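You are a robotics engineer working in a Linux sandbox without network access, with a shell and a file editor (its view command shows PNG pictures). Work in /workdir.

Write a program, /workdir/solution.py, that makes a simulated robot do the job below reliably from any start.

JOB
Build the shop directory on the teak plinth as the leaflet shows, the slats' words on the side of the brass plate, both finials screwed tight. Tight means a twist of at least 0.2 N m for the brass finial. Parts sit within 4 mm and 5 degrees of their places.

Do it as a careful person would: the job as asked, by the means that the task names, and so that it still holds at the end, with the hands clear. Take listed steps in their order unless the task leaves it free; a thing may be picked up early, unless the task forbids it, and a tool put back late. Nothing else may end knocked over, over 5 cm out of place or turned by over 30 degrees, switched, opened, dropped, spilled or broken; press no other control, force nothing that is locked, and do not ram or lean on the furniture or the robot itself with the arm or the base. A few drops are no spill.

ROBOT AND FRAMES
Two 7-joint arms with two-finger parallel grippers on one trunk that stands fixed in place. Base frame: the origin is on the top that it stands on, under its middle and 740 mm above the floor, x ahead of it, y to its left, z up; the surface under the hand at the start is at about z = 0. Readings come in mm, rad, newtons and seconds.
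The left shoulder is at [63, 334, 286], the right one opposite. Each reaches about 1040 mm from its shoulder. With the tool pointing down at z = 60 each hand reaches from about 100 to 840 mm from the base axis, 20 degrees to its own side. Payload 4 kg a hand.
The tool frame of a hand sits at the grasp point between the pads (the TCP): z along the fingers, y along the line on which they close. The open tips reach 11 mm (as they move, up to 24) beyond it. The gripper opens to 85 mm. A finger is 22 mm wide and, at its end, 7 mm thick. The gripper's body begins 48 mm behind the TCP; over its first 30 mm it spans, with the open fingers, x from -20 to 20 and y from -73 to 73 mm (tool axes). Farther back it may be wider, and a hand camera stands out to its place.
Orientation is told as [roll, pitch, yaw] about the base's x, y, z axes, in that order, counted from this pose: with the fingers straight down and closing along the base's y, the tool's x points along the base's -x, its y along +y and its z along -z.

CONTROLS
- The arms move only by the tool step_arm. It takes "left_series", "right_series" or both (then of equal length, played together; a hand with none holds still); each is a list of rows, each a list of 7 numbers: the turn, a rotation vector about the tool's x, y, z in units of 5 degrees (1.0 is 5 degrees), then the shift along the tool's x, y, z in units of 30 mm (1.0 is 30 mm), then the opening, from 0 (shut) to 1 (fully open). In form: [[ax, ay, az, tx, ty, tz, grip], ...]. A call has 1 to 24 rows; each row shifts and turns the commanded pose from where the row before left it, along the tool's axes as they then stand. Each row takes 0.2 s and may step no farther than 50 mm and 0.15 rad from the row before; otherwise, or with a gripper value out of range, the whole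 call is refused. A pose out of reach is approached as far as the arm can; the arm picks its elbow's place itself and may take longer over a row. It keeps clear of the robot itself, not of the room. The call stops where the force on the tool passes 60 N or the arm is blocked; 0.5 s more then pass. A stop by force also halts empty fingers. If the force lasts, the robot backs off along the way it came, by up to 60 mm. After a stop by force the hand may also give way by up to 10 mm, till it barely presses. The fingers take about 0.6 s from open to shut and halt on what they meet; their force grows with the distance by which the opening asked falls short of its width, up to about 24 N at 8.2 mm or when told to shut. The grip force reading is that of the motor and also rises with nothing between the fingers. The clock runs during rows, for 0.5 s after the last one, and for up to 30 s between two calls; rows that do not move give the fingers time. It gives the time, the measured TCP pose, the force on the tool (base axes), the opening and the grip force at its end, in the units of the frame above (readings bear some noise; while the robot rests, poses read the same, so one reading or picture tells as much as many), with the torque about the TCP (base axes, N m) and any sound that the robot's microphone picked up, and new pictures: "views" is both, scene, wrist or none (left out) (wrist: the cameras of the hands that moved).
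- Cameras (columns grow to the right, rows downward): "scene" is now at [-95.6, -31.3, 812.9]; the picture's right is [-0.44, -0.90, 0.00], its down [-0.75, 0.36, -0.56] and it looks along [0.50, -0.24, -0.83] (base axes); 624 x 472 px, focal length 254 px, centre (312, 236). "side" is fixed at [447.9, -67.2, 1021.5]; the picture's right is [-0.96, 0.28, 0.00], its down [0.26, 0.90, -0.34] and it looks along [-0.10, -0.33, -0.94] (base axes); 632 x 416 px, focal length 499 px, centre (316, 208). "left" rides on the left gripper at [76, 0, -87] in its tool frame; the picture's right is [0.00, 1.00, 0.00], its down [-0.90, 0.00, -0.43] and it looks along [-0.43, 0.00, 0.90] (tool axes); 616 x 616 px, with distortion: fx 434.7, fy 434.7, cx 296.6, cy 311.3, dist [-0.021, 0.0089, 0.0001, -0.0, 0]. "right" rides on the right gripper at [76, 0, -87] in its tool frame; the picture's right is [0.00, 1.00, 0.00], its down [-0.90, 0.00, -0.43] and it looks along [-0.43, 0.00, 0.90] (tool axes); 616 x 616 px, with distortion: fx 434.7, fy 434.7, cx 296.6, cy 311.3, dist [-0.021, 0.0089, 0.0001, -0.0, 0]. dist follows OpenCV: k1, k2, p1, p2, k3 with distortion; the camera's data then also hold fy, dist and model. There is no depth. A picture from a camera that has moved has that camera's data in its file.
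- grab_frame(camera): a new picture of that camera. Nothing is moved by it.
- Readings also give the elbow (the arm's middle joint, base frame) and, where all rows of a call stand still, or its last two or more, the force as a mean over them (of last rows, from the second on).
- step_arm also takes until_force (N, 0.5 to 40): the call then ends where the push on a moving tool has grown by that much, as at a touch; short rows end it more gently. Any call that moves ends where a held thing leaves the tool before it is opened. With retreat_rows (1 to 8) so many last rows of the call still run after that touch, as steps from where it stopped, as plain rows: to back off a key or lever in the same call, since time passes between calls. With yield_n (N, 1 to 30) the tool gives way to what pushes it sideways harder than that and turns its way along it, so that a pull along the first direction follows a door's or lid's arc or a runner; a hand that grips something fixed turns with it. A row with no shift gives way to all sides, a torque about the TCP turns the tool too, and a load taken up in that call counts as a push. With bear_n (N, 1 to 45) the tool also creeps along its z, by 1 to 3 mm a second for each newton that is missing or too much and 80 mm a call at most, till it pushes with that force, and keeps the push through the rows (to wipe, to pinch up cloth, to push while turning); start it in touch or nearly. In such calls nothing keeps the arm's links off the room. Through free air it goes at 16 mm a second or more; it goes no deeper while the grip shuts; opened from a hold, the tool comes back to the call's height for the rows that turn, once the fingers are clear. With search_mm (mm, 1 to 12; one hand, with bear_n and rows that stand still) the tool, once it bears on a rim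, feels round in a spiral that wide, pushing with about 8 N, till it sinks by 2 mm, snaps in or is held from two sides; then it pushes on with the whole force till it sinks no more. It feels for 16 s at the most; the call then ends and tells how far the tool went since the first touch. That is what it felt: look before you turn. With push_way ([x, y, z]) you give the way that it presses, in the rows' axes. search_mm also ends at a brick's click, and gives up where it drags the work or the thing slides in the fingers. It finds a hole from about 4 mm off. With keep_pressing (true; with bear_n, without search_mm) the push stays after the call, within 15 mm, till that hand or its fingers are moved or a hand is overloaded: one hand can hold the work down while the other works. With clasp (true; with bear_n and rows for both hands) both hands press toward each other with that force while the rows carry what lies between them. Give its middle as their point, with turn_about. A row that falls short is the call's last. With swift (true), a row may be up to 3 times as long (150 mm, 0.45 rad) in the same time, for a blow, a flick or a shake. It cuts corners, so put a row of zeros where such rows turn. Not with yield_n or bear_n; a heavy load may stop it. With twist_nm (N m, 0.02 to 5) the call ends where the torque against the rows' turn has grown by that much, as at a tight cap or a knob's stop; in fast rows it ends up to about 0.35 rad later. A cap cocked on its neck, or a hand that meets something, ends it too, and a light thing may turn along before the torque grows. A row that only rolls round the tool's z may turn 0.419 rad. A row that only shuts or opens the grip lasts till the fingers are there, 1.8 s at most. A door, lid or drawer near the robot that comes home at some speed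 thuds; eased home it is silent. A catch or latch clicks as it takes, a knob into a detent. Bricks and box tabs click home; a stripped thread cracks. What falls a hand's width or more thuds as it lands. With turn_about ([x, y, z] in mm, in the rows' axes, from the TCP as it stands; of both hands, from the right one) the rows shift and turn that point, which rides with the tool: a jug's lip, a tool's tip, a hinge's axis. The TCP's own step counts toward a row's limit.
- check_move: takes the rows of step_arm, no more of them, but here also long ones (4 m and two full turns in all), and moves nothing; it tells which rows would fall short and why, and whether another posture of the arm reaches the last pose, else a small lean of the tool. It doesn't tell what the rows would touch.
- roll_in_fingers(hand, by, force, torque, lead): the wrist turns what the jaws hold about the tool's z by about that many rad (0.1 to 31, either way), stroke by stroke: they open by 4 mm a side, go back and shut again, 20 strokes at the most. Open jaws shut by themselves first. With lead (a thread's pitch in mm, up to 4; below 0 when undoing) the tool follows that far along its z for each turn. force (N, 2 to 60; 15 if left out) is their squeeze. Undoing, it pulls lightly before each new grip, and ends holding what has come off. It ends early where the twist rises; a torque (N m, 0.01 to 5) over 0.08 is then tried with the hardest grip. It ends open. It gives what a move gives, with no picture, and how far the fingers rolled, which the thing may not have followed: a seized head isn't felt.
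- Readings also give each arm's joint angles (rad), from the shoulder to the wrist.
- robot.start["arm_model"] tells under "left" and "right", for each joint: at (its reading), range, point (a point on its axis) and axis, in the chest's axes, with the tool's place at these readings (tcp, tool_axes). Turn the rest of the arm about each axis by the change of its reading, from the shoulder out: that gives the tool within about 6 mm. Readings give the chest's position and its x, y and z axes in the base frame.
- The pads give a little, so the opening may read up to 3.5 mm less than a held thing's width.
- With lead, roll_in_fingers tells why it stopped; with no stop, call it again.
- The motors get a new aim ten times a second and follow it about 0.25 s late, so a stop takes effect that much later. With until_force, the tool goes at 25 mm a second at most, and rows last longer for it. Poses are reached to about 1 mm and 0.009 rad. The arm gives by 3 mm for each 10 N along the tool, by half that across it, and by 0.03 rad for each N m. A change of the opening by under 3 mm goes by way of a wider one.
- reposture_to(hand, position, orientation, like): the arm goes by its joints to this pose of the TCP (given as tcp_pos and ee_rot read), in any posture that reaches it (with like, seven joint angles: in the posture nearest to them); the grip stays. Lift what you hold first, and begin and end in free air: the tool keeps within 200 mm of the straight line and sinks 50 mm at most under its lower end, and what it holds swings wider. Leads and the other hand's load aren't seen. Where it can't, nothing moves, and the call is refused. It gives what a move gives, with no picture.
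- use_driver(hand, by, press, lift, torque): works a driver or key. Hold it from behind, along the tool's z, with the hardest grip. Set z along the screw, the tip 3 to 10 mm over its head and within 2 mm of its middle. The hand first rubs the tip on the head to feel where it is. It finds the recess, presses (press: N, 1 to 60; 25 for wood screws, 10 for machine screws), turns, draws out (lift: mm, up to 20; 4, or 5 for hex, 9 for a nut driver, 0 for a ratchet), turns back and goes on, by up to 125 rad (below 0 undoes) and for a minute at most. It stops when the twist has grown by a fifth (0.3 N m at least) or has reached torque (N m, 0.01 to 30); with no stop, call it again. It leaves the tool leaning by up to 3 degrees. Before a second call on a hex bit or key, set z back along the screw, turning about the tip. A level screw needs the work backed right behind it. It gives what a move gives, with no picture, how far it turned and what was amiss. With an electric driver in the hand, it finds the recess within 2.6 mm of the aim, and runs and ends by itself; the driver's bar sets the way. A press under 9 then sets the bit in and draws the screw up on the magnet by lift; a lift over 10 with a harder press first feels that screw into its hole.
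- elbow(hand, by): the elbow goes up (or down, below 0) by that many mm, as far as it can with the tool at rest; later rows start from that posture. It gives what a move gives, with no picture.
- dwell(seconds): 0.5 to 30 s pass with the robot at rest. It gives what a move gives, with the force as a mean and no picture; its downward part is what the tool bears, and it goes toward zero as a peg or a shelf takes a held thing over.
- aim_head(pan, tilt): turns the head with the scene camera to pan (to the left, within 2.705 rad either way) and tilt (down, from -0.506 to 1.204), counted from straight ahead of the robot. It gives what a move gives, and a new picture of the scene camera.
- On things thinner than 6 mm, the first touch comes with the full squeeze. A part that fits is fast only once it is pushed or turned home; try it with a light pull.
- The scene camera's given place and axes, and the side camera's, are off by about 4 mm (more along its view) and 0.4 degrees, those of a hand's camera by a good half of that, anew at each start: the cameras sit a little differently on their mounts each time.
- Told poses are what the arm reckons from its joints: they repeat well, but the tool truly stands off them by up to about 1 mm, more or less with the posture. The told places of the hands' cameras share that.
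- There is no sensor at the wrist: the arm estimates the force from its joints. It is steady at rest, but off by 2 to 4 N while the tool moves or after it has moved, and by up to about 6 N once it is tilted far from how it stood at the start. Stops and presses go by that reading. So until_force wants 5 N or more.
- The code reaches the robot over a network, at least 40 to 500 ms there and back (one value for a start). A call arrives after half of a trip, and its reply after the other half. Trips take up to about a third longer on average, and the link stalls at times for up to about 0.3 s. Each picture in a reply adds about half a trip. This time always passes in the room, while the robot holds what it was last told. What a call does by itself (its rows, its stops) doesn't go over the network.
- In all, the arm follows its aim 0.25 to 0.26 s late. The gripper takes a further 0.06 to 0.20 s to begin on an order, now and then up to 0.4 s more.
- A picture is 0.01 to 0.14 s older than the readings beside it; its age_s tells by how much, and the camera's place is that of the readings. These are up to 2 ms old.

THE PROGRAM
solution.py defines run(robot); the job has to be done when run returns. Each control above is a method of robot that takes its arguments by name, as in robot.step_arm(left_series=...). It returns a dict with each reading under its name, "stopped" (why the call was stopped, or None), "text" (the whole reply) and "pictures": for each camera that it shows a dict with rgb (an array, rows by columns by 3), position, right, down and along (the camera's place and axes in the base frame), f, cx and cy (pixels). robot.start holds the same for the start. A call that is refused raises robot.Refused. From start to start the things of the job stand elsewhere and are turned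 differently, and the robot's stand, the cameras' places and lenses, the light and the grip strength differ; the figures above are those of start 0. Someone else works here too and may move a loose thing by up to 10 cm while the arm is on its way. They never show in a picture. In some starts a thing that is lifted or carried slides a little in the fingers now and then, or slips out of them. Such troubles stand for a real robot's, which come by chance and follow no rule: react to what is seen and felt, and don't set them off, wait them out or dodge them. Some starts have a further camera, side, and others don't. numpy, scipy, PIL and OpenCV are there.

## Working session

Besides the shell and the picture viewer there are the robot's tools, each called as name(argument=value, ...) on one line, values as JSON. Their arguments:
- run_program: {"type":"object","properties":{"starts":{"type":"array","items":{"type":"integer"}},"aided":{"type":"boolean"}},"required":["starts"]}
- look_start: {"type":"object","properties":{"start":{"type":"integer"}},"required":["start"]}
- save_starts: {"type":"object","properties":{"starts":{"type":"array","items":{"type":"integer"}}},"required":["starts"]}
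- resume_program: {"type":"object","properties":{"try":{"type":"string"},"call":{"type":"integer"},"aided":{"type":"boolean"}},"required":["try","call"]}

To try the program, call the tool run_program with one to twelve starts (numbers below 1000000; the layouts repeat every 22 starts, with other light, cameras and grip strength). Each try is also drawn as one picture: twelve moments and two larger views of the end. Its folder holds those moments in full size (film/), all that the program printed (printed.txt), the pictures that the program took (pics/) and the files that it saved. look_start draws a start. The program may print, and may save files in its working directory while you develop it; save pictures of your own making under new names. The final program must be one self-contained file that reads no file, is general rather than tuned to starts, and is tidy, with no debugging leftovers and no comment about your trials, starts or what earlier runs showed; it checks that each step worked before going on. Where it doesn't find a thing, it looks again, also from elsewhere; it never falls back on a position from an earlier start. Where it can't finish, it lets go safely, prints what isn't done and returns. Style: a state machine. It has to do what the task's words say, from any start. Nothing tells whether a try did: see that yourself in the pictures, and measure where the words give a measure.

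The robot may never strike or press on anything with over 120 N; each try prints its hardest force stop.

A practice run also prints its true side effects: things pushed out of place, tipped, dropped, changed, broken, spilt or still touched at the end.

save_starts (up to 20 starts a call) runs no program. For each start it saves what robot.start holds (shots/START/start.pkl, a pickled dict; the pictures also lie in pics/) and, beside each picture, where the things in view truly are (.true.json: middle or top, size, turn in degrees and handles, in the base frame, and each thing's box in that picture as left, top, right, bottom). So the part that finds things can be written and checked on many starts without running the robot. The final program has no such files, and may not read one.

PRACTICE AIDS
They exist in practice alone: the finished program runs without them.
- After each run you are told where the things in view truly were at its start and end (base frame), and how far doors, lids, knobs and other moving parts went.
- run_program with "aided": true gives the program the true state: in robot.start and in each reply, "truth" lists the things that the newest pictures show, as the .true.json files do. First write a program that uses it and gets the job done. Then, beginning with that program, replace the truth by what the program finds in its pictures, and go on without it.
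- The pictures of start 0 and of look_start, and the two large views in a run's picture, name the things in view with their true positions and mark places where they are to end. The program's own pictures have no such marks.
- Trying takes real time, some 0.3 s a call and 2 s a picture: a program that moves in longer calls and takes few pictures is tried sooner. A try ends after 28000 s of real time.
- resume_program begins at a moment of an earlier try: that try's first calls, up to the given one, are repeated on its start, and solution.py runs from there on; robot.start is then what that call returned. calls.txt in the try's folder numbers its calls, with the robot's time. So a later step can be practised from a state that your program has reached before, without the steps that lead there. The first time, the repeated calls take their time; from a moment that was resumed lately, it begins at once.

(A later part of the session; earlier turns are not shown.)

```bash
cd /workdir && cat src/e_parts.py
```

```text
# ---------------------------------------------------------------- the parts
# A part's frame has its origin in the middle of its body, with z up and x along its length when it is in place.
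# The brass plate and the words face -y. A post's groove faces +x.

SLAT_ORDER = ("blue", "yellow", "green", "white", "red", "black")
PLINTH_SIZE = vec(250, 110, 39)
POST_SIZE = vec(22, 22, 188)
SLAT_SIZE = vec(150, 6, 26)
RAIL_SIZE = vec(200, 28, 14)
FINIAL_SIZE = vec(26.8, 26.8, 24)
RACK_SIZE, RACK_FLOOR = vec(250, 110, 17), 8.0
HOLDER_SIZE = vec(150, 70, 32)
SOCKET_X, SOCKET_WIDTH, SOCKET_DEPTH = 79.0, 22.7, 30.6
GROOVE_FLOOR, GROOVE_MOUTH = 3.6, 10.0
STUD_X, STUD_LENGTH, TENON = -3.0, 23.0, 30.0
HOLE_X, HOLE_RADIUS = 82.0, 3.6
DECK = PLINTH_SIZE[2] / 2
FRAME_TOP = DECK + POST_SIZE[2] - SOCKET_DEPTH

UPRIGHT = np.eye(3)
ON_FACE = turn([-math.pi / 2, 0, 0])
ON_END = turn([0, math.pi / 2, 0])
UPSIDE_DOWN = turn([math.pi, 0, 0])
HALF_TURN = turn([0, 0, math.pi])
QUARTER_TURNS = [turn(UP * k * math.pi / 2) for k in range(4)]


def corners(size):
    return box(*[(-side / 2, side / 2) for side in size])


def rim(size, z, x=0.0, trim=0.0, face=UP):
    """The four edges of a level rectangle, shortened by trim at the corners."""
    a, b = size[0] / 2, size[1] / 2
    return ([((x - a + trim, s * b, z), (x + a - trim, s * b, z), face, (0, s, 0)) for s in (-1, 1)]
            + [((x + s * a, trim - b, z), (x + s * a, b - trim, z), face, (s, 0, 0)) for s in (-1, 1)])


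def face_rim(size, normal, trim=0.0):
    """The four edges of one face of a box."""
    R = np.round(turn_onto(UP, normal))
    turned = np.abs(R.T) @ size
    return [[R @ np.array(item, float) for item in edge] for edge in rim(turned, turned[2] / 2, trim=trim)]


def uprights(size):
    return [(corner, corner * [1, 1, -1], np.sign(corner) * [1, 0, 0], np.sign(corner) * [0, 1, 0])
            for corner in corners(size)[::2]]


def circle(radius, z, x=0.0, count=12):
    return np.array([vec(x, 0, z) + radius * direction(2 * math.pi * k / count) for k in range(count)])


def ring(radius, z, x=0.0, face=UP, count=12):
    points = circle(radius, z, x, count)
    return [(a, b, face, unit((a + b) / 2 - vec(x, 0, z))) for a, b in zip(points, np.roll(points, 1, 0))]


def post_top():
    half, mouth = POST_SIZE[0] / 2, GROOVE_MOUTH / 2
    outline = [(half, -mouth), (half, -half), (-half, -half), (-half, half), (half, half), (half, mouth),
               (GROOVE_FLOOR, mouth), (GROOVE_FLOOR, -mouth), (half, -mouth)]
    return [((*a, POST_SIZE[2] / 2), (*b, POST_SIZE[2] / 2), UP) for a, b in zip(outline, outline[1:])]


SOCKET_EDGES = [Edges(rim([SOCKET_WIDTH] * 2, DECK, x, trim=1), 4, dark=-1) for x in (-SOCKET_X, SOCKET_X)]
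PLINTH_EDGES = Edges(rim(PLINTH_SIZE, DECK, trim=7), 12) + SOCKET_EDGES[0] + SOCKET_EDGES[1]
POST_TOP_EDGES = Edges(post_top(), 3)
POST_FOOT_EDGES = Edges(rim(POST_SIZE, -POST_SIZE[2] / 2, trim=1, face=-UP), 3, dark=1)
TENON_EDGES = Edges(rim(POST_SIZE, TENON - POST_SIZE[2] / 2, trim=1, face=-UP), 3)
HOLE_EDGES = Edges([edge for x in (-HOLE_X, HOLE_X) for edge in ring(HOLE_RADIUS, RAIL_SIZE[2] / 2, x)])


def steady_score(views, edges, pose, reach=1):
    """How well most of the views bear out the edges."""
    return float(np.median([edge_score([view], edges, pose, reach) for view in views]))


def mean_colour(views, colour, points):
    values, shown = np.concatenate([view.read(colour, points) for view in views], 1)
    return float((values * shown).sum() / max(shown.sum(), 1))


class Thing:
    """A box-like thing on the table: what it looks like, and where it is believed to be."""

    rests = [(UPRIGHT, 0)]
    twins = [UPRIGHT, HALF_TURN]
    glossy = False
    sure = 0.68

    def __init__(self, name, size, colour):
        """rests lists the ways it can lie, as attitude and floor; twins the turns that leave its looks alike."""
        self.name, self.size, self.colour = name, size, colour
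        self.bulk = box(*[np.linspace(-side / 2, side / 2, 2 + int(side / 12)) for side in size])
        self.pose = None

    def contains(self, point):
        return bool(np.all(np.abs(self.pose.inverse() @ point) < self.size / 2 + 3))

    def half_height(self, R):
        return float(-(self.bulk @ R[2]).min())

    def resting(self, place, yaw, attitude, floor=0.0):
        return Pose(at_height(place, floor + self.half_height(attitude)), turn(UP * yaw) @ attitude)

    def bodies(self, pose):
        """The convex bodies that it is made of, as their corners in the room."""
        return [pose @ corners(self.size)]

    def lit(self, pose):
        """The bodies or faces that are sure to show its colour. The sides of a glossy thing mirror the table."""
        if not self.glossy:
            return self.bodies(pose)
        points = corners(self.size)
        return [pose @ points[points[:, axis] * pose.R[2, axis] > 0] for axis in np.flatnonzero(abs(pose.R[2]) > 0.55)]

    def patch(self, attitude):
        """Length and width of the coloured patch that it makes from above, and its height over the middle."""
        length, width, _ = np.abs(attitude) @ self.size
        return length, max(width, 7), self.half_height(attitude) * (1 if self.glossy else 0.5)

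    def focus(self, pose):
        """The point to look at."""
        return np.vstack(self.lit(pose)).mean(0)

    def viewing(self, pose, bearing):
        """The side, slant and distance of two views that tell its pose."""
        extent = np.ptp(self.lit(pose)[0], axis=0).max()
        middle, apart = (heading(pose.R[:, self.size.argmax()]), math.pi / 2) if extent > 60 else (bearing, 0.95)
        return [(middle + sign * apart, 0.45, 140 + 0.7 * extent) for sign in (-1, 1)]

    def edges(self, pose):
        return Edges(face_rim(self.size, pose.top, trim=0.1 * self.size.min()), 7)

    def freedoms(self, pose, lift=0.0, lean=0.0):
        """How far to shift and turn it about its own axes for like effect; lift and lean weigh the unlevel ones."""
        vertical = pose.top != 0
        levers = np.maximum(np.roll(self.size, 1), np.roll(self.size, 2))
        return np.r_[np.where(vertical, lift, 1.0), np.where(vertical, 1.0, lean) * 2 / levers]

    def moves(self, pose, lift=0.0, lean=0.0):
        steps = 4 * self.freedoms(pose, lift, lean)
        return (np.kron(np.eye(2), pose.R.T) * steps[:, None])[steps > 0]

    def merit(self, views, pose):
        """How well the pictures bear out its edges and colour at a pose, from 0 to 1; above sure it is seen."""
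        if pose.p[2] < self.half_height(pose.R) - 3:
            return 0.0
        return 0.7 * edge_score(views, self.edges(pose), pose) + 0.3 * likeness(views, self, pose)

    def by_colour(self, views, pose, lift=0.0, lean=0.0):
        return climb(functools.partial(evidence, views, self), pose, self.moves(pose, lift, lean))

    def fits(self, views, guess):
        """Poses near a guess that the pictures suggest, the plainest first."""
        level = guess.levelled()
        yield self.polish(views, level)
        yield self.grounded(views, self.polish(views, level, 1))
        yield self.polish(views, self.by_colour(views, level))
        level = self.by_colour(views, level, 1)
        yield self.grounded(views, self.polish(views, level, 1))
        for start in (guess, level):
            yield self.polish(views, self.by_colour(views, start, 1, 1), 1, 1)

    def refine(self, views, guess):
        """The merit and the pose of the best fit near a guess."""
        best = -1.0, guess
        for pose in self.fits(views, guess):
            if self.merit(views, pose) > best[0] + 0.03:
                best = self.merit(views, pose), pose
            if best[0] > 0.87 and best[1].top[2]:
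                break
        return best

    def grounded(self, views, pose):
        """Set down on the table, or on another known floor, if it is nearly there."""
        underside = max(0.0, pose.p[2] - self.half_height(pose.R))
        floor = min([0] + [floor for _, floor in self.rests], key=lambda floor: abs(floor - underside))
        if abs(floor - underside) > 3.5:
            return pose
        return self.polish(views, Pose(at_height(pose.p, floor + self.half_height(pose.R)), pose.R))

    def polish(self, views, pose, lift=0.0, lean=0.0):
        """A pose that is nearly right, drawn onto the edges in the pictures."""
        return fit_edges(views, self.edges(pose), pose, 2 * self.freedoms(pose, lift, lean), (8, 5, 3, 2, 2))[0]

    def adopt(self, pose, hint=None):
        """Believes in that one of the poses which look alike that is nearest to the last."""
        hint = hint or self.pose or pose
        self.pose = min((Pose(pose.p, pose.R @ twin) for twin in self.twins), key=hint.angle_to)


class Plinth(Thing):
    sure = 0.5

    def __init__(self):
        super().__init__("plinth", PLINTH_SIZE, "teak")

    def edges(self, pose):
        return PLINTH_EDGES

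    def fits(self, views, guess):
        yield self.polish(views, guess)
        yield self.polish(views, self.by_colour(views, guess))

    def viewing(self, pose, bearing):
        return [(pose.yaw + side, 0.5, 330) for side in (-math.pi / 2, math.pi / 2)]

    def plate_share(self, views, side):
        """How much brass the middle of a long side shows, beyond what its ends do."""
        views = [view for view in views if side * (self.pose.inverse() @ view.camera.p)[1] > PLINTH_SIZE[1] / 2 + 20]
        if not views:
            return 0.0
        middle, ends = (self.pose @ box(xs, [side * PLINTH_SIZE[1] / 2], range(-6, 7, 2))
                        for xs in (range(-48, 49, 2), [*range(-110, -70, 2), *range(70, 110, 2)]))
        return max(mean_colour(views, colour, middle) - mean_colour(views, colour, ends)
                   for colour in ("brass", "yellow"))


class Stud(Thing):
    """What stands out of the top rail of a post's stud."""

    def __init__(self):
        super().__init__("stud", vec(6, 6, STUD_LENGTH - RAIL_SIZE[2]), "grey")

    def bodies(self, pose):
        return [pose @ np.vstack([circle(3, sign * self.size[2] / 2) for sign in (-1, 1)])]

    def find(self, views, guess):
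        """Its pose within a few millimetres of a guess, or None."""
        merit = functools.partial(evidence, views, self)
        pose = max((guess.shifted(miss) for miss in hexagons(2, 3)), key=merit)
        pose = climb(merit, pose, np.eye(6)[:2])
        return pose if likeness(views, self, pose) > 0.25 else None


class Part(Thing):
    """A thing to be fitted: its home in the plinth's frame, and the grasps in its own frame that fit it."""

    halfway_ups = []
    best_roll = 0.0
    play = vec(3.5, 3.5, 3.5)

    def __init__(self, name, size, colour, home):
        super().__init__(name, size, colour)
        self.home = home
        self.handled = self.fitted = False

    def homes(self):
        return [self.home]

    def sits(self, pose):
        """Whether a pose in the plinth's frame is its home, as far as pictures can tell."""
        return any(np.all(abs(pose.p - home.p) < self.play) and pose.angle_to(home) < 0.07 for home in self.homes())

    def guises(self, pose):
        """Poses that are as good as this one."""
        return [pose]

    def grasp_cost(self, rank):
        return 0.0

    def width(self, grasp):
        return float(self.size[np.abs(grasp.R[:, 1]).argmax()])

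    def in_hand(self, views, held):
        """Its pose in the tool's frame, after it may have slid and swung between the pads, and how well that fits."""
        pose, share = self.fit_in_hand(views, held, (10, 6, 3, 2, 2))
        if share > 0.8:
            return pose, share
        slips = itertools.product(np.arange(-3, 15, 1.5), np.arange(-0.6, 0.6, 0.02))
        trials = [held.turned([0, swing, 0], UP * 17).shifted(UP * slide) for slide, swing in slips]
        trials.sort(key=lambda trial: 0.3 * held.angle_to(trial) - steady_score(views, self.held_edges, trial, 2))
        fits = [self.fit_in_hand(views, trial, (4, 3, 2, 2)) for trial in trials[:6]]
        return max([(pose, share)] + fits, key=lambda fit: fit[1] - 0.3 * held.angle_to(fit[0]))

    def fit_in_hand(self, views, held, reaches):
        across = np.abs(held.R[1]) > 0.9
        sigma = np.r_[np.where(across, 0.3, 2.0), np.where(across, 0.03, 0.004)]
        return fit_edges(views, self.held_edges, held, sigma, reaches)


class Post(Part):
    sure = 0.73
    glossy = True
    rests = [(UPRIGHT, 6), (ON_END, 0), (ON_END, 30)]
    twins = [UPRIGHT]
    grasps = [tool_down((0, 0, 74), side * math.pi / 2, lean)
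              for sides in ((-1, 1), (0, 2)) for lean in (0, 0.13, 0.26) for side in sides]
    held_edges = POST_TOP_EDGES + Edges(uprights(POST_SIZE), 12) + POST_FOOT_EDGES + TENON_EDGES

    def __init__(self, name, side):
        home = Pose((side * SOCKET_X, 0, FRAME_TOP - POST_SIZE[2] / 2), HALF_TURN if side > 0 else UPRIGHT)
        super().__init__(name, POST_SIZE, "white", home)
        self.bulk = np.vstack([self.bulk, circle(3, POST_SIZE[2] / 2 + STUD_LENGTH, STUD_X, 4)])

    def grasp_cost(self, rank):
        return rank // 2

    def half_height(self, R):
        return float(np.abs(R[2]) @ self.size) / 2

    def edges(self, pose):
        return POST_TOP_EDGES if pose.top[2] else super().edges(pose)

    def fits(self, views, guess):
        if not guess.top[2]:
            for pose in super().fits(views, guess):
                yield max((pose @ Pose(R=flip) for flip in (UPRIGHT, UPSIDE_DOWN)),
                          key=functools.partial(self.stud_shows, views))
            return
        for start in (guess, self.by_colour(views, guess), self.by_colour(views, guess, 1)):
            spins = (self.polish(views, start @ Pose.upright((0, 0, 0), k * math.pi / 6), 1) for k in range(12))
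            yield max(spins, key=functools.partial(self.groove_shows, views))

    @staticmethod
    def slid(view, held):
        """Its pose in the tool's frame, moved along it to where its head shows."""
        slides = [held.shifted(slide * held.R[:, 2]) for slide in np.arange(-42, 10, 0.5)]
        return max(slides, key=lambda pose: edge_score([view], POST_TOP_EDGES, pose))

    def in_hand(self, views, held):
        """Its foot is the edge that stays while the background changes."""
        held = self.slid(views[0], held)
        swings = [held.turned([0, swing, 0], held @ (UP * 88)) for swing in np.arange(-0.1, 0.1, 0.002)]
        held = max(swings, key=lambda pose: (steady_score(views, POST_FOOT_EDGES, pose)
                                             + 0.3 * steady_score(views, TENON_EDGES, pose)))
        return self.fit_in_hand(views, held, (2, 2, 2))

    def stud_shows(self, views, pose):
        stud = pose @ box(range(-5, 6), range(-5, 6), POST_SIZE[2] / 2 + np.arange(8, 20, 2))
        return mean_colour(views, "grey", stud) - mean_colour(views, "bare", stud)

    def groove_shows(self, views, pose):
        notch = pose @ box(np.arange(5.5, 10), np.arange(-3, 4), [POST_SIZE[2] / 2])
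        return edge_score(views, POST_TOP_EDGES, pose) - 0.3 * mean_colour(views, "white", notch)


class Slat(Part):
    glossy = True
    play = vec(9, 3, 3.5)
    rests = [(UPRIGHT, RACK_FLOOR), (UPRIGHT, 39), (ON_FACE, 0), (ON_FACE, 34)]
    twins = [UPRIGHT, HALF_TURN, UPSIDE_DOWN, HALF_TURN @ UPSIDE_DOWN]
    grasps = [tool_down((36, 0, 23), 0), tool_down((-36, 0, 23), math.pi)]
    halfway_ups = [turn([-0.42, 0, 0]) @ -UP]
    held_edges = Edges(face_rim(SLAT_SIZE, UP), 3) + Edges(uprights(SLAT_SIZE), 4) + Edges(
        [((x, -3, -13), (x, 3, -13), (x / 75, 0, 0)) for x in (-75, 75)], 3)

    def __init__(self, colour):
        home = Pose((0, 0, DECK + SLAT_SIZE[2] * (SLAT_ORDER.index(colour) + 0.5)))
        super().__init__(colour + " slat", SLAT_SIZE, colour, home)
        self.sure = 0.68 if colour in ("white", "black") else 0.55
        self.read = False

    def viewing(self, pose, bearing):
        if not pose.top[2]:
            return super().viewing(pose, bearing)
        return [(heading(pose.R[:, 1] if self.in_rack(pose) else -pose.R[:, 1]), 0.8, 230), (bearing, 0.2, 220)]

    @staticmethod
    def in_rack(pose):
        return pose.top[2] > 0 and 17 < pose.p[2] < 25

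    @staticmethod
    def legible(sight, normal):
        """Whether a face with this normal is seen large enough along a line of sight."""
        return sight @ normal / norm(sight) ** 2 > 0.0018

    def strokes(self, view, pose):
        """The steps in tone along the left and the right end of the face toward -y, or None for a poor view."""
        x, z = np.meshgrid(np.arange(-62, 62.1, 0.25), np.arange(-2.5 if self.in_rack(pose) else -5, 5.1, 0.25))
        pixels = view.project(pose @ np.stack([x, np.full_like(x, -SLAT_SIZE[1] / 2), z], -1))
        if not self.legible(view.camera.p - pose.p, -pose.R[:, 1]) or view.sample(view.free, pixels).mean() < 0.99:
            return None
        tone = cv2.GaussianBlur(view.sample(view.tone, pixels).mean(2), (0, 0), 1.6)
        steps = tone[:, 4:] - tone[:, :-4]
        return np.array([steps[:, :192], steps[:, -192:]])

    def read_words(self, views):
        """Turns the believed pose so that the words are on its front, the straight-stemmed capitals at the left.

        A blank back is all that needs to be seen while it stands in the rack as it was packed.
        """
        for view in views:
            from_front = (self.pose.inverse() @ view.camera.p)[1] < 0
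            pose = self.pose @ Pose(R=UPRIGHT if from_front else HALF_TURN)
            steps = self.strokes(view, pose)
            if steps is None:
                continue
            if np.percentile(abs(steps), 92) > 0.09:
                left, right = (steps.mean(1) ** 2).mean(1) / (steps ** 2).mean((1, 2))
                self.pose, self.read = pose @ Pose(R=UPRIGHT if left > right else HALF_TURN @ UPSIDE_DOWN), True
                return
            self.read = not from_front and (self.read or self.in_rack(pose) and not self.handled)
            self.pose = pose @ Pose(R=HALF_TURN)


class Rail(Part):
    sure = 0.6
    rests = [(UPRIGHT, 0), (ON_FACE, 0), (UPRIGHT, 39)]
    twins = [UPRIGHT]
    grasps = [tool_down((0, 0, 19), side) for side in (0, math.pi)]
    halfway_ups = [vec(0, y, z) for y in (-0.79, 0.79) for z in (-0.61, 0.61)]
    held_edges = Edges(face_rim(RAIL_SIZE, UP, trim=4), 8) + HOLE_EDGES

    def __init__(self):
        super().__init__("top rail", RAIL_SIZE, "teak", Pose((0, 0, FRAME_TOP + RAIL_SIZE[2] / 2)))

    def homes(self):
        return [self.home, Pose(self.home.p, HALF_TURN)]

    def edges(self, pose):
        return self.held_edges if pose.top[2] > 0 else super().edges(pose)

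    def in_hand(self, views, held):
        """Only its holes tell how far along it the fingers are."""
        held = super().in_hand(views, held)[0]
        slides = [held.shifted(slide * held.R[:, 0]) for slide in np.arange(-10, 10.1, 0.25)]
        return self.fit_in_hand(views, max(slides, key=lambda pose: edge_score(views, HOLE_EDGES, pose)), (2, 2, 2))

    def adopt(self, pose, hint=None):
        self.pose = Pose(pose.p, pose.R @ UPSIDE_DOWN) if pose.R[2, 2] < 0 else pose


class Finial(Part):
    HEAD = np.vstack([circle(13.4, -5.5), circle(13.4, 7), circle(7, 10.8), [[0, 0, 12]]])
    NECK = np.vstack([circle(8, -12), circle(8, -5.5)])
    HEAD_EDGES = Edges(ring(13.3, 7, count=24) + ring(13.3, -5.5, face=-UP, count=24))
    NECK_EDGES = Edges(ring(8, -12, face=-UP, count=16) + [edge[:3] for edge in ring(3.5, -12, face=-UP)])
    SPINS = [turn(UP * k * math.pi / 6) for k in range(12)]

    sure = 0.62
    best_roll = 1.8
    rests = [(UPRIGHT, 0), (UPRIGHT, 39)]
    twins = [UPRIGHT]
    grasps = [tool_down((0, 0, 14.5), k * math.pi / 6) for k in range(12)]
    halfway_ups = [sign * axis for axis in np.eye(3)[:2] for sign in (-1, 1)]

    def __init__(self, name, side):
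        home = Pose((side * HOLE_X, 0, FRAME_TOP + RAIL_SIZE[2] + FINIAL_SIZE[2] / 2))
        super().__init__(name, FINIAL_SIZE, "brass", home)
        self.bulk = np.vstack([self.HEAD, self.NECK])
        self.tight = False

    def sits(self, pose):
        return self.tight and norm(pose.p - self.home.p) < 4

    def homes(self):
        return [Pose(self.home.p, spin) for spin in self.SPINS]

    def guises(self, pose):
        return [Pose(pose.p, pose.R @ spin) for spin in self.SPINS[:3]] if pose.top[2] else [pose]

    def bodies(self, pose):
        return [pose @ self.HEAD, pose @ self.NECK]

    def patch(self, attitude):
        return 22, 22, 0

    def merit(self, views, pose):
        return 0.3 * edge_score(views, self.HEAD_EDGES, pose) + 0.7 * likeness(views, self, pose)

    def polish(self, views, pose, lift=0.0, lean=0.0):
        return self.by_colour(views, pose, lift, lean)

    def fits(self, views, guess):
        """Its outline tells whether it lies on its side, and the bore in its neck whether it is upside down."""
        middle = self.by_colour(views, Pose(guess.p), 1).p
        attitudes = [UPRIGHT] + [spin @ ON_END for spin in self.SPINS[::2] if self.handled]
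        pose = max((self.by_colour(views, Pose(middle, attitude), 1) for attitude in attitudes),
                   key=functools.partial(evidence, views, self))
        if pose.top[2] and self.handled:
            flipped = Pose(pose.p, UPSIDE_DOWN)
            flipped = fit_edges(views, self.HEAD_EDGES + self.NECK_EDGES, flipped, (1, 1, 1, 0, 0, 0))[0]
            pose = flipped if edge_score(views, self.NECK_EDGES, flipped) > 0.68 else pose
        yield self.grounded(views, pose)
```

```bash
cd /workdir && cat src/g_arm.py src/f_room.py
```

```text
# ---------------------------------------------------------------- the arms

UPPER_ARM, FOREARM, TOOL_LENGTH = 420.8, 314.4, 309.5
CRUISE_GAP, LINK_RADIUS = 28.0, 48.0
HOP_LIFTS = (0, 20, 45, 80, 125, 180, 250, 330)
AHEAD = {"left": -1.0, "right": -0.5}
TRUNK = np.vstack([np.linspace(FEET[0], (-140, 0, 760), 26),
                   *(np.linspace(foot, foot + UP * 300, 11) for foot in FEET[1:])])


class Trouble(Exception):
    """A step did not go as it should."""


def waypoints(poses, stride, twist):
    """The poses of the rows that lead through the given ones, easing in and out and slowing at corners."""
    marks, knots = [0.0], [poses[0]]
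    for before, here, after in zip(poses, poses[1:], [*poses[2:], poses[-1]]):
        come, go = here.p - before.p, after.p - here.p
        corner = angle_between(come, go) if min(norm(come), norm(go)) > 0.5 else 0.0
        marks.append(marks[-1] + max(norm(come) / stride, before.angle_to(here) / twist) + 1e-6)
        marks.append(marks[-1] + corner * (corner > 0.5) + 1e-6)
        knots += [here, here]
    count = math.ceil(marks[-1])
    speeds = np.ones(count) if count < 3 else vec(0.33, 0.67, *np.ones(count - 2), 0.67, 0.33)
    places = np.interp(np.cumsum(speeds) / speeds.sum() * marks[-1], marks, range(len(marks)))
    return [knots[int(place)].toward(knots[math.ceil(place)], place % 1) for place in places]


class Arm:
    """One arm: where it is, where it was last told to be (aim), and what it holds."""

    def __init__(self, robot, side):
        self.robot, self.side = robot, side
        self.shoulder = np.array(robot.start["arm_model"][side]["point"][1]) + robot.start["chest position"]
        self.signs = vec(-1, 1, 1, 1, 1, 1, 1) * np.resize([1 if side == "left" else -1, 1], 7)
        self.neighbours = TRUNK
        self.mount = self.table_hue = None
        self.grip = 1.0
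        self.load = self.held = self.held_opening = None
        self.read(robot.start)
        self.aim = self.pose

    def read(self, reply):
        def value(name):
            return np.array(reply[f"{self.side}_{name}"], float)

        self.pose = Pose(value("tcp_pos"), Rotation.from_euler("xyz", value("ee_rot")).as_matrix() @ TOOL_DOWN)
        self.opening, self.joints, self.elbow = float(value("grip_width")), value("joint angles"), value("elbow")
        if self.load:
            self.load.pose = self.pose @ self.held
            if self.opening < 0.4 * self.held_opening or "left the tool" in (reply["stopped"] or ""):
                lost, self.load, self.aim = self.load, None, self.pose
                lost.pose = Pose(at_height(lost.pose.p, 15), lost.pose.R)
                raise Trouble(f"the {lost.name} slipped out of the fingers")
        return reply["stopped"]

    # Its shape

    def wrist(self, pose):
        return pose.backed(TOOL_LENGTH).p

    def high_elbow(self, pose):
        """Where the elbow is at a pose when it stands straight over the line from shoulder to wrist."""
        line = self.wrist(pose) - self.shoulder
        along = min(UPPER_ARM, (line @ line + UPPER_ARM ** 2 - FOREARM ** 2) / (2 * norm(line)))
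        over = unit(UP * (line @ line) - line * line[2])
        return self.shoulder + along * unit(line) + math.sqrt(UPPER_ARM ** 2 - along ** 2) * over

    def forearm(self, pose):
        return np.linspace(self.high_elbow(pose), self.wrist(pose), 9)

    def bearing(self, pose):
        return AHEAD[self.side] + wrap(heading(self.wrist(pose) - self.shoulder) - AHEAD[self.side])

    def roll(self, pose):
        """The wrist's roll at a pose: 0 with the camera turned away from the shoulder."""
        return wrap(heading(pose.R[:, 1]) + math.pi / 2 - self.bearing(pose))

    def reaches(self, pose, spare=0.0):
        """Whether the joints allow a pose with the elbow up; spare (0 to 1) asks for some room to spare."""
        line = self.wrist(pose) - self.shoulder
        return (250 + 15 * spare < norm(line) < 731 - 20 * spare and norm(line[:2]) > 90
                and angle_between(self.wrist(pose) - self.high_elbow(pose), pose.R[:, 2]) < 2.0
                and abs(self.roll(pose)) < 2.85 - 0.25 * spare)

    def leeway(self, pose):
        """How far the hand and the forearm stay from the rest of the robot."""
        return min(cdist(pose @ hand_points(85), self.neighbours).min(),
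                   cdist(self.forearm(pose), self.neighbours).min() - LINK_RADIUS) - LINK_RADIUS

    def posture(self, pose, near=None):
        """The joint angles for a pose with the elbow high, and the wrist least twisted or nearest to other angles."""
        elbow, bearing = self.high_elbow(pose), self.bearing(pose)
        upper, lower = (math.atan2(link @ direction(bearing), link[2])
                        for link in (elbow - self.shoulder, self.wrist(pose) - elbow))
        forearm = turn(UP * bearing) @ turn([0, lower, 0])
        a, b, c = Rotation.from_matrix(forearm.T @ pose.R @ HALF_TURN).as_euler("ZYZ")
        return min((wrap(self.signs * [bearing, upper, 0, lower - upper, *wrist])
                    for wrist in ((a, b, c), (a + math.pi, -b, c + math.pi))),
                   key=lambda q: abs(q[4]) + 2 * (abs(q[6]) > 2.95) if near is None else norm(q - near))

    def pose_at(self, joints):
        """The tool's pose at given joint angles."""
        pose = Pose(self.shoulder)
        for index, (angle, link) in enumerate(zip(self.signs * joints, (0, 0, UPPER_ARM, 0, FOREARM, 0, TOOL_LENGTH))):
            pose = pose @ Pose(UP * link, turn(angle * (np.eye(3)[1] if index % 2 else UP)))
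        return pose @ Pose(R=HALF_TURN)

    def plain(self, pose):
        """Whether the wrist is bent well forward at a pose, so that straight moves near it cannot flip it."""
        twist, bend = self.posture(pose)[4:6]
        return bend * math.cos(twist) > 0.2 and abs(twist) < 1.0

    def reposture(self, pose, like):
        """Goes to a pose by the joints. Returns whether the robot saw a way."""
        try:
            stopped = self.read(self.robot.reposture_to(
                hand=self.side, position=pose.p.tolist(), like=like.tolist(),
                orientation=Rotation.from_matrix(pose.R @ TOOL_DOWN).as_euler("xyz").tolist()))
        except self.robot.Refused:
            return False
        self.aim = self.pose if stopped else pose
        if stopped:
            raise Trouble(f"the {self.side} arm did not get where it should ({stopped})")
        return True

    def straighten(self, clear):
        """Brings the elbow back over the arm, from where it wanders; with the hand clear, the shoulder's twist too."""
        if norm(self.elbow - self.high_elbow(self.pose)) > 75:
            with contextlib.suppress(self.robot.Refused):
                self.read(self.robot.elbow(hand=self.side, by=400))
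        drift = self.posture(self.pose, self.joints) - self.joints
        if clear and 0.25 < abs(drift[2]) < 1.3:
            self.reposture(self.aim, self.joints + drift * min(1, 0.6 / abs(drift).max()))

    # Its ways

    def swing(self, start, goal, count, bulge=0.0, rise=0.0):
        """Poses on a way round the shoulder, with the hand turning the way that its last joint allows."""
        sweep = self.bearing(goal) - self.bearing(start)
        yaw = sweep + self.roll(goal) - self.roll(start)
        rest = rotvec_of(turn(-UP * yaw) @ goal.R @ start.R.T)
        first, last = (norm((self.wrist(pose) - self.shoulder)[:2]) for pose in (start, goal))
        poses = []
        for t in np.linspace(0, 1, count):
            arch = math.sin(math.pi * t)
            wrist = ((1 - t) * first + t * last + arch * bulge) * direction(self.bearing(start) + t * sweep)
            tool = Pose(self.shoulder + wrist, turn(UP * yaw * t) @ turn(t * rest) @ start.R).backed(-TOOL_LENGTH)
            poses.append(Pose(at_height(tool.p, (1 - t) * start.p[2] + t * goal.p[2] + arch * rise), tool.R))
        return poses

    def outline(self):
        """Points on the hand and on its load, in the tool's frame."""
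        return np.vstack([hand_points(round(self.opening)), *([self.held @ self.load.bulk] if self.load else [])])

    def routes(self, goal, relief):
        """Ways to the goal that rise once, just enough to clear all things; the least cramped come first."""
        points, routes = self.outline(), []
        for bulge, rise in ((0, 0), (70, 0), (0, 90), (70, 90), (-70, 0)):
            poses = self.swing(self.aim, goal, 41, bulge, rise)
            lifts = maximum_filter1d([max(0.0, CRUISE_GAP - relief.gap(pose @ points, 17.5)) for pose in poses], 3)
            needs = lifts + [pose.p[2] for pose in poses]
            levels = np.minimum(np.maximum.accumulate(needs), np.maximum.accumulate(needs[::-1])[::-1])
            poses = [Pose(at_height(pose.p, z), pose.R) for pose, z in zip(poses, levels)]
            if levels.max() < 600:
                cramped = sum(not self.reaches(pose) or self.leeway(pose) < 30 for pose in poses[2::4])
                routes.append((cramped, [*poses, goal]))
        return [route for _, route in sorted(routes, key=lambda entry: entry[0])]

    def hop_ends(self, goal, relief):
        """The lowest poses over the hand and over the goal between which the joints can turn evenly, or None."""
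        points, here = self.outline(), self.posture(self.aim, self.joints)

        def clear(pose):
            return relief.gap(pose @ points, 25) > CRUISE_GAP and self.leeway(pose) > min(15, self.leeway(self.aim))

        starts, ends = ([pose for pose in (base.shifted(UP * lift) for lift in HOP_LIFTS)
                         if clear(pose) and (pose.p[2] == base.p[2] or self.reaches(pose))] for base in (self.aim, goal))
        for start, end in sorted(itertools.product(starts, ends), key=lambda pair: pair[0].p[2] + pair[1].p[2]):
            way = np.linspace(self.joints + self.posture(start, here) - here, self.posture(end), 30)
            if all(clear(self.pose_at(joints)) for joints in way[1:-1]):
                return start, end
        return None

    def rows(self, poses):
        steps = [a.inverse() @ b for a, b in zip([self.aim, *poses], poses)]
        return [np.round([*rotvec_of(step.R) / math.radians(5), *step.p / 30, self.grip], 6).tolist() for step in steps]

    def allows(self, poses):
        """Whether the arm can go through the poses, by its own judgement."""
        try:
            reply = self.robot.check_move(**{f"{self.side}_series": self.rows(poses)})
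        except self.robot.Refused:
            return False
        return "would fall short" not in reply["text"]

    def allows_tour(self, *stations):
        """The same for swings from station to station, each a list of poses that it goes straight through."""
        poses = [self.aim]
        for station in stations:
            poses += self.swing(poses[-1], station[0], 5)[1:] + station[1:]
        return self.allows(poses[1:])

    # Its moves

    def follow(self, poses, settle=0, **options):
        """Goes through the poses, rests for settle rows, and returns why it was stopped, or None."""
        rows = self.rows(poses) + [[0.0] * 6 + [self.grip]] * settle
        for first in range(0, len(rows), 24):
            stopped = self.read(self.robot.step_arm(**{f"{self.side}_series": rows[first:first + 24]}, **options))
            if stopped:
                self.aim = self.pose
                return stopped
        self.aim = poses[-1] if poses else self.aim
        return None

    def push(self, goal, force=None, stride=4.0):
        """A slow straight move that may end in touch with something. Returns how far it fell short along the way."""
        start = self.aim
        self.follow(waypoints([start, goal], stride, 0.03), 1, **({"until_force": force} if force else {}))
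        return float((goal.p - self.pose.p) @ unit(goal.p - start.p))

    def glide(self, poses, **options):
        """Goes through the poses in free air and checks that it got there."""
        stopped = self.follow(poses, 1, **options)
        miss = self.aim.inverse() @ self.pose
        self.aim = self.aim.toward(self.pose, 1.0 if norm(miss.p) > 1.5 else 0.3)
        if stopped or norm(miss.p) > 12 or miss.angle_to(Pose()) > 0.1:
            raise Trouble(f"the {self.side} arm did not get where it should ({stopped or 'it fell short'})")

    def move(self, *poses, stride=25.0, **options):
        self.glide(waypoints([self.aim, *poses], stride, 0.12), **options)

    def cruise(self, route):
        """Follows a route, a call at a time, for as long as the arm allows it. Returns whether it got to the end."""
        poses = waypoints([self.aim, *route], 30 if self.load else 40, 0.12)
        legs = [poses[first:first + 23] for first in range(0, len(poses), 23)]
        if len(legs) > 1 and not self.allows([*route[:-1:4], route[-1]]):
            return False
        for leg in legs:
            if not self.allows(leg):
                return False
            self.glide(leg)
        return True

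    def hop(self, goal, relief):
        """Goes up, across by the joints and down to the goal, ending in the plain posture. Returns whether it could.

        Unlike straight moves, this neither swings the elbow out nor flips the shoulder or the wrist.
        """
        for _ in range(3):
            start, end = self.hop_ends(goal, relief) or (None, None)
            if start is None:
                return False
            if start.p[2] > self.aim.p[2]:
                self.move(start)
                continue
            target = self.posture(end)
            stages = np.linspace(self.joints, target, 2 + int(abs(target - self.joints)[:6].max() / 1.2))[1:-1]
            if not (all(self.reposture(self.pose_at(joints), joints) for joints in stages)
                    and self.reposture(end, target)):
                return False
            if end.p[2] > goal.p[2]:
                self.move(goal)
            return True
        return False

    def steer(self, goal, point):
        """A move that is corrected until a point in the tool's frame stands over where it should."""
        self.move(goal, stride=8)
        for _ in range(2):
            miss = at_height(goal @ point - self.pose @ point, 0)
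            if norm(miss) > 0.3:
                self.move(self.aim.shifted(miss))

    def roll_to(self, goal):
        """Turns the hand on the spot, the way that its last joint allows."""
        angles = np.linspace(self.roll(self.aim) - self.roll(goal), 0, 15)
        self.glide([goal.turned(UP * angle, goal.p) for angle in angles])

    def rise_to(self, z, stride=8.0):
        self.move(Pose(at_height(self.aim.p, z), self.aim.R), stride=stride)

    # Its hand and its camera

    def set_opening(self, width):
        grip = float(np.clip(width / FULL_OPENING, 0, 1))
        if grip != self.grip or abs(width - self.opening) > 3:
            self.grip = grip
            self.follow([], 1)

    def close_on(self, part, grasp):
        """Shuts the fingers and checks that they hold something as wide as the part."""
        self.set_opening(0)
        if not max(1.5, part.width(grasp) - 4.5) < self.opening < part.width(grasp) + 3:
            self.set_opening(self.opening + 14)
            raise Trouble(f"the fingers did not get hold of the {part.name}")
        off = (part.pose @ grasp).inverse() @ self.pose.p
        self.load, self.held, self.held_opening = part, (grasp @ Pose(off * [1, 0, 1])).inverse(), self.opening

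    def let_go(self, spare=14.0):
        self.load = None
        self.set_opening(self.opening + spare)

    def roll_screw(self, by, torque, lead):
        """Screws on what is between the fingers, and leaves them open. Returns why it ended early, or None."""
        stopped = self.read(self.robot.roll_in_fingers(hand=self.side, by=by, force=15, torque=torque, lead=lead))
        self.aim, self.grip = self.pose, self.opening / FULL_OPENING
        return stopped

    def carrying(self, pose):
        """The tool's pose that brings the load to a pose."""
        return pose @ self.held.inverse()

    def picture(self):
        return self.robot.grab_frame(camera=self.side)["pictures"][self.side]

    def calibrate(self, pictures):
        """Learns the camera's place and colours from pictures taken over the table with the hand open."""
        self.mount = next(filter(None, map(find_mount, pictures)), None)
        if self.mount is None:
            raise Trouble(f"the {self.side} camera does not show its fingers clearly")
        self.table_hue = find_table_hue(pictures, self.mount)

    def look(self, picture=None):
        return View(picture or self.picture(), self.mount, self.opening, self.table_hue)


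# ---------------------------------------------------------------- the map of the table

MAP_CORNER, MAP_SIZE = vec(-450, -1150), vec(1500, 1700)
COARSE, FINE = 10.0, 2.5
UNSEEN, WALL = 290.0, 2000.0
FEET = [vec(0, 0, 0), vec(60, 330, 0), vec(60, -330, 0)]


def cells(points, cell):
    """The row and the column of the map's cell under each point."""
    index = np.clip(((points[..., :2] - MAP_CORNER) / cell).astype(int), 0, (MAP_SIZE / cell - 1).astype(int))
    return index[..., 1], index[..., 0]


def footprint(points, cell):
    """Which cells of the map lie under the convex hull of the points."""
    mask = np.zeros((MAP_SIZE / cell).astype(int)[::-1], np.uint8)
    return cv2.fillConvexPoly(mask, cv2.convexHull(np.stack(cells(points, cell)[::-1], 1).astype(np.int32)), 1) > 0


def grown(image, margin, cell):
    side = 2 * round(margin / cell) + 1
    return cv2.dilate(image.astype(np.float32), cv2.getStructuringElement(cv2.MORPH_ELLIPSE, (side, side)))


class Relief:
    """The height of what stands at each place."""

    def __init__(self, heights):
        self.layers = {0: heights}

    def at(self, points, margin=0):
        if margin not in self.layers:
            self.layers[margin] = grown(self.layers[0], margin, FINE)
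        return self.layers[margin][cells(points, FINE)]

    def gap(self, points, margin):
        """How far the points stay above all that is within a margin of them."""
        return float((points[:, 2] - self.at(points, margin)).min())

    def hand_gap(self, tool, opening):
        """The same for a hand at work, whose fingers may come closer to things than the rest of it."""
        points = hand_points(round(opening))
        fingers, points = points[:, 2] > -30, tool @ points
        return min(self.gap(points[fingers], 2.5), self.gap(points[~fingers], 12.5) - 5)

    def in_sight(self, point, eye):
        return self.gap(point + np.linspace(0.15, 1, 40)[:, None] * (eye - point), 5) > 0


class Room:
    """The known things, and a bound on the height of all else, from wherever the bare table showed."""

    def __init__(self, things):
        self.things = things
        xs, ys = (np.arange(COARSE / 2, size, COARSE) + corner for size, corner in zip(MAP_SIZE, MAP_CORNER))
        self.grid = np.stack(np.meshgrid(xs, ys, [0]), -1)[:, :, 0]
        self.bound = np.full(self.grid.shape[:2], UNSEEN, np.float32)
        self.feet = np.min([np.linalg.norm(self.grid - foot, axis=2) for foot in FEET], 0) < 75
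        self.claims = {}
        self.table = self.air = np.ones_like(self.feet)

    def absorb(self, view):
        bare = (cv2.blur(view.maps["bare"] * view.free, (7, 7)) > 0.75).astype(np.float32)
        for z in np.arange(0, UNSEEN, 12):
            seen = view.sample(bare, view.project(self.grid + UP * z)) > 0.5
            self.bound[seen] = np.minimum(self.bound[seen], z)

    def outline_table(self):
        """Takes the table to end where its bare top does, and a wall to rise there, except by the right arm."""
        bare = cv2.morphologyEx((self.bound == 0).astype(np.uint8), cv2.MORPH_OPEN, np.ones((3, 3), np.uint8))
        _, labels = cv2.connectedComponents(grown(bare, 30, COARSE).astype(np.uint8))
        top = np.vstack([self.grid[(labels == np.bincount(labels[bare > 0]).argmax()) & (bare > 0)], FEET])
        self.table = footprint(top, COARSE)
        self.air = footprint(np.vstack([top, FEET[1] + circle(80, 0), FEET[2] + circle(490, 0, count=24)]), COARSE)

    def explain(self, thing):
        """Lets the thing's own shape stand for whatever hid the table around it."""
        self.claims[thing.name] = grown(footprint(thing.pose @ thing.bulk, COARSE), 30, COARSE) > 0

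    def vacate(self, thing):
        """Notes that the thing has been taken from its place."""
        self.bound[self.claims.pop(thing.name, [])] = 0

    def relief(self, without=()):
        hidden = self.table & ~np.any([grown(self.feet, 60, COARSE) > 0, *self.claims.values()], 0)
        coarse = np.where(self.air, self.bound * hidden, WALL).astype(np.float32)
        heights = cv2.resize(coarse, None, fx=COARSE / FINE, fy=COARSE / FINE, interpolation=cv2.INTER_NEAREST)
        for thing in self.things:
            if thing.pose is not None and thing not in without:
                points = thing.pose @ thing.bulk
                under = footprint(points, FINE)
                heights[under] = np.maximum(heights[under], points[:, 2].max())
        return Relief(heights)

    def could_rest(self, relief, places, floor):
        """Where a thing could have its middle when its underside is at that height."""
        open_top = self.table & ~self.feet & (grown(self.bound == 0, 70, COARSE) > 0)
        return open_top[cells(places, COARSE)] & (relief.at(places, 5) >= floor - 3)

    def taken(self, thing, pose):
        """Whether another thing of the same colour is known to be there."""
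        return any(other is not thing and other.pose is not None and other.colour == thing.colour
                   and other.contains(pose.p) for other in self.things)

    def open_spots(self, relief):
        """Places on the free table, each with its distance from the nearest thing or edge."""
        free = self.table & ~self.feet & (relief.at(self.grid, 5) == 0)
        space = cv2.distanceTransform(free.astype(np.uint8), cv2.DIST_L2, 5)[::3, ::3] * COARSE
        return list(zip(self.grid[::3, ::3][space >= 30], space[space >= 30]))
```

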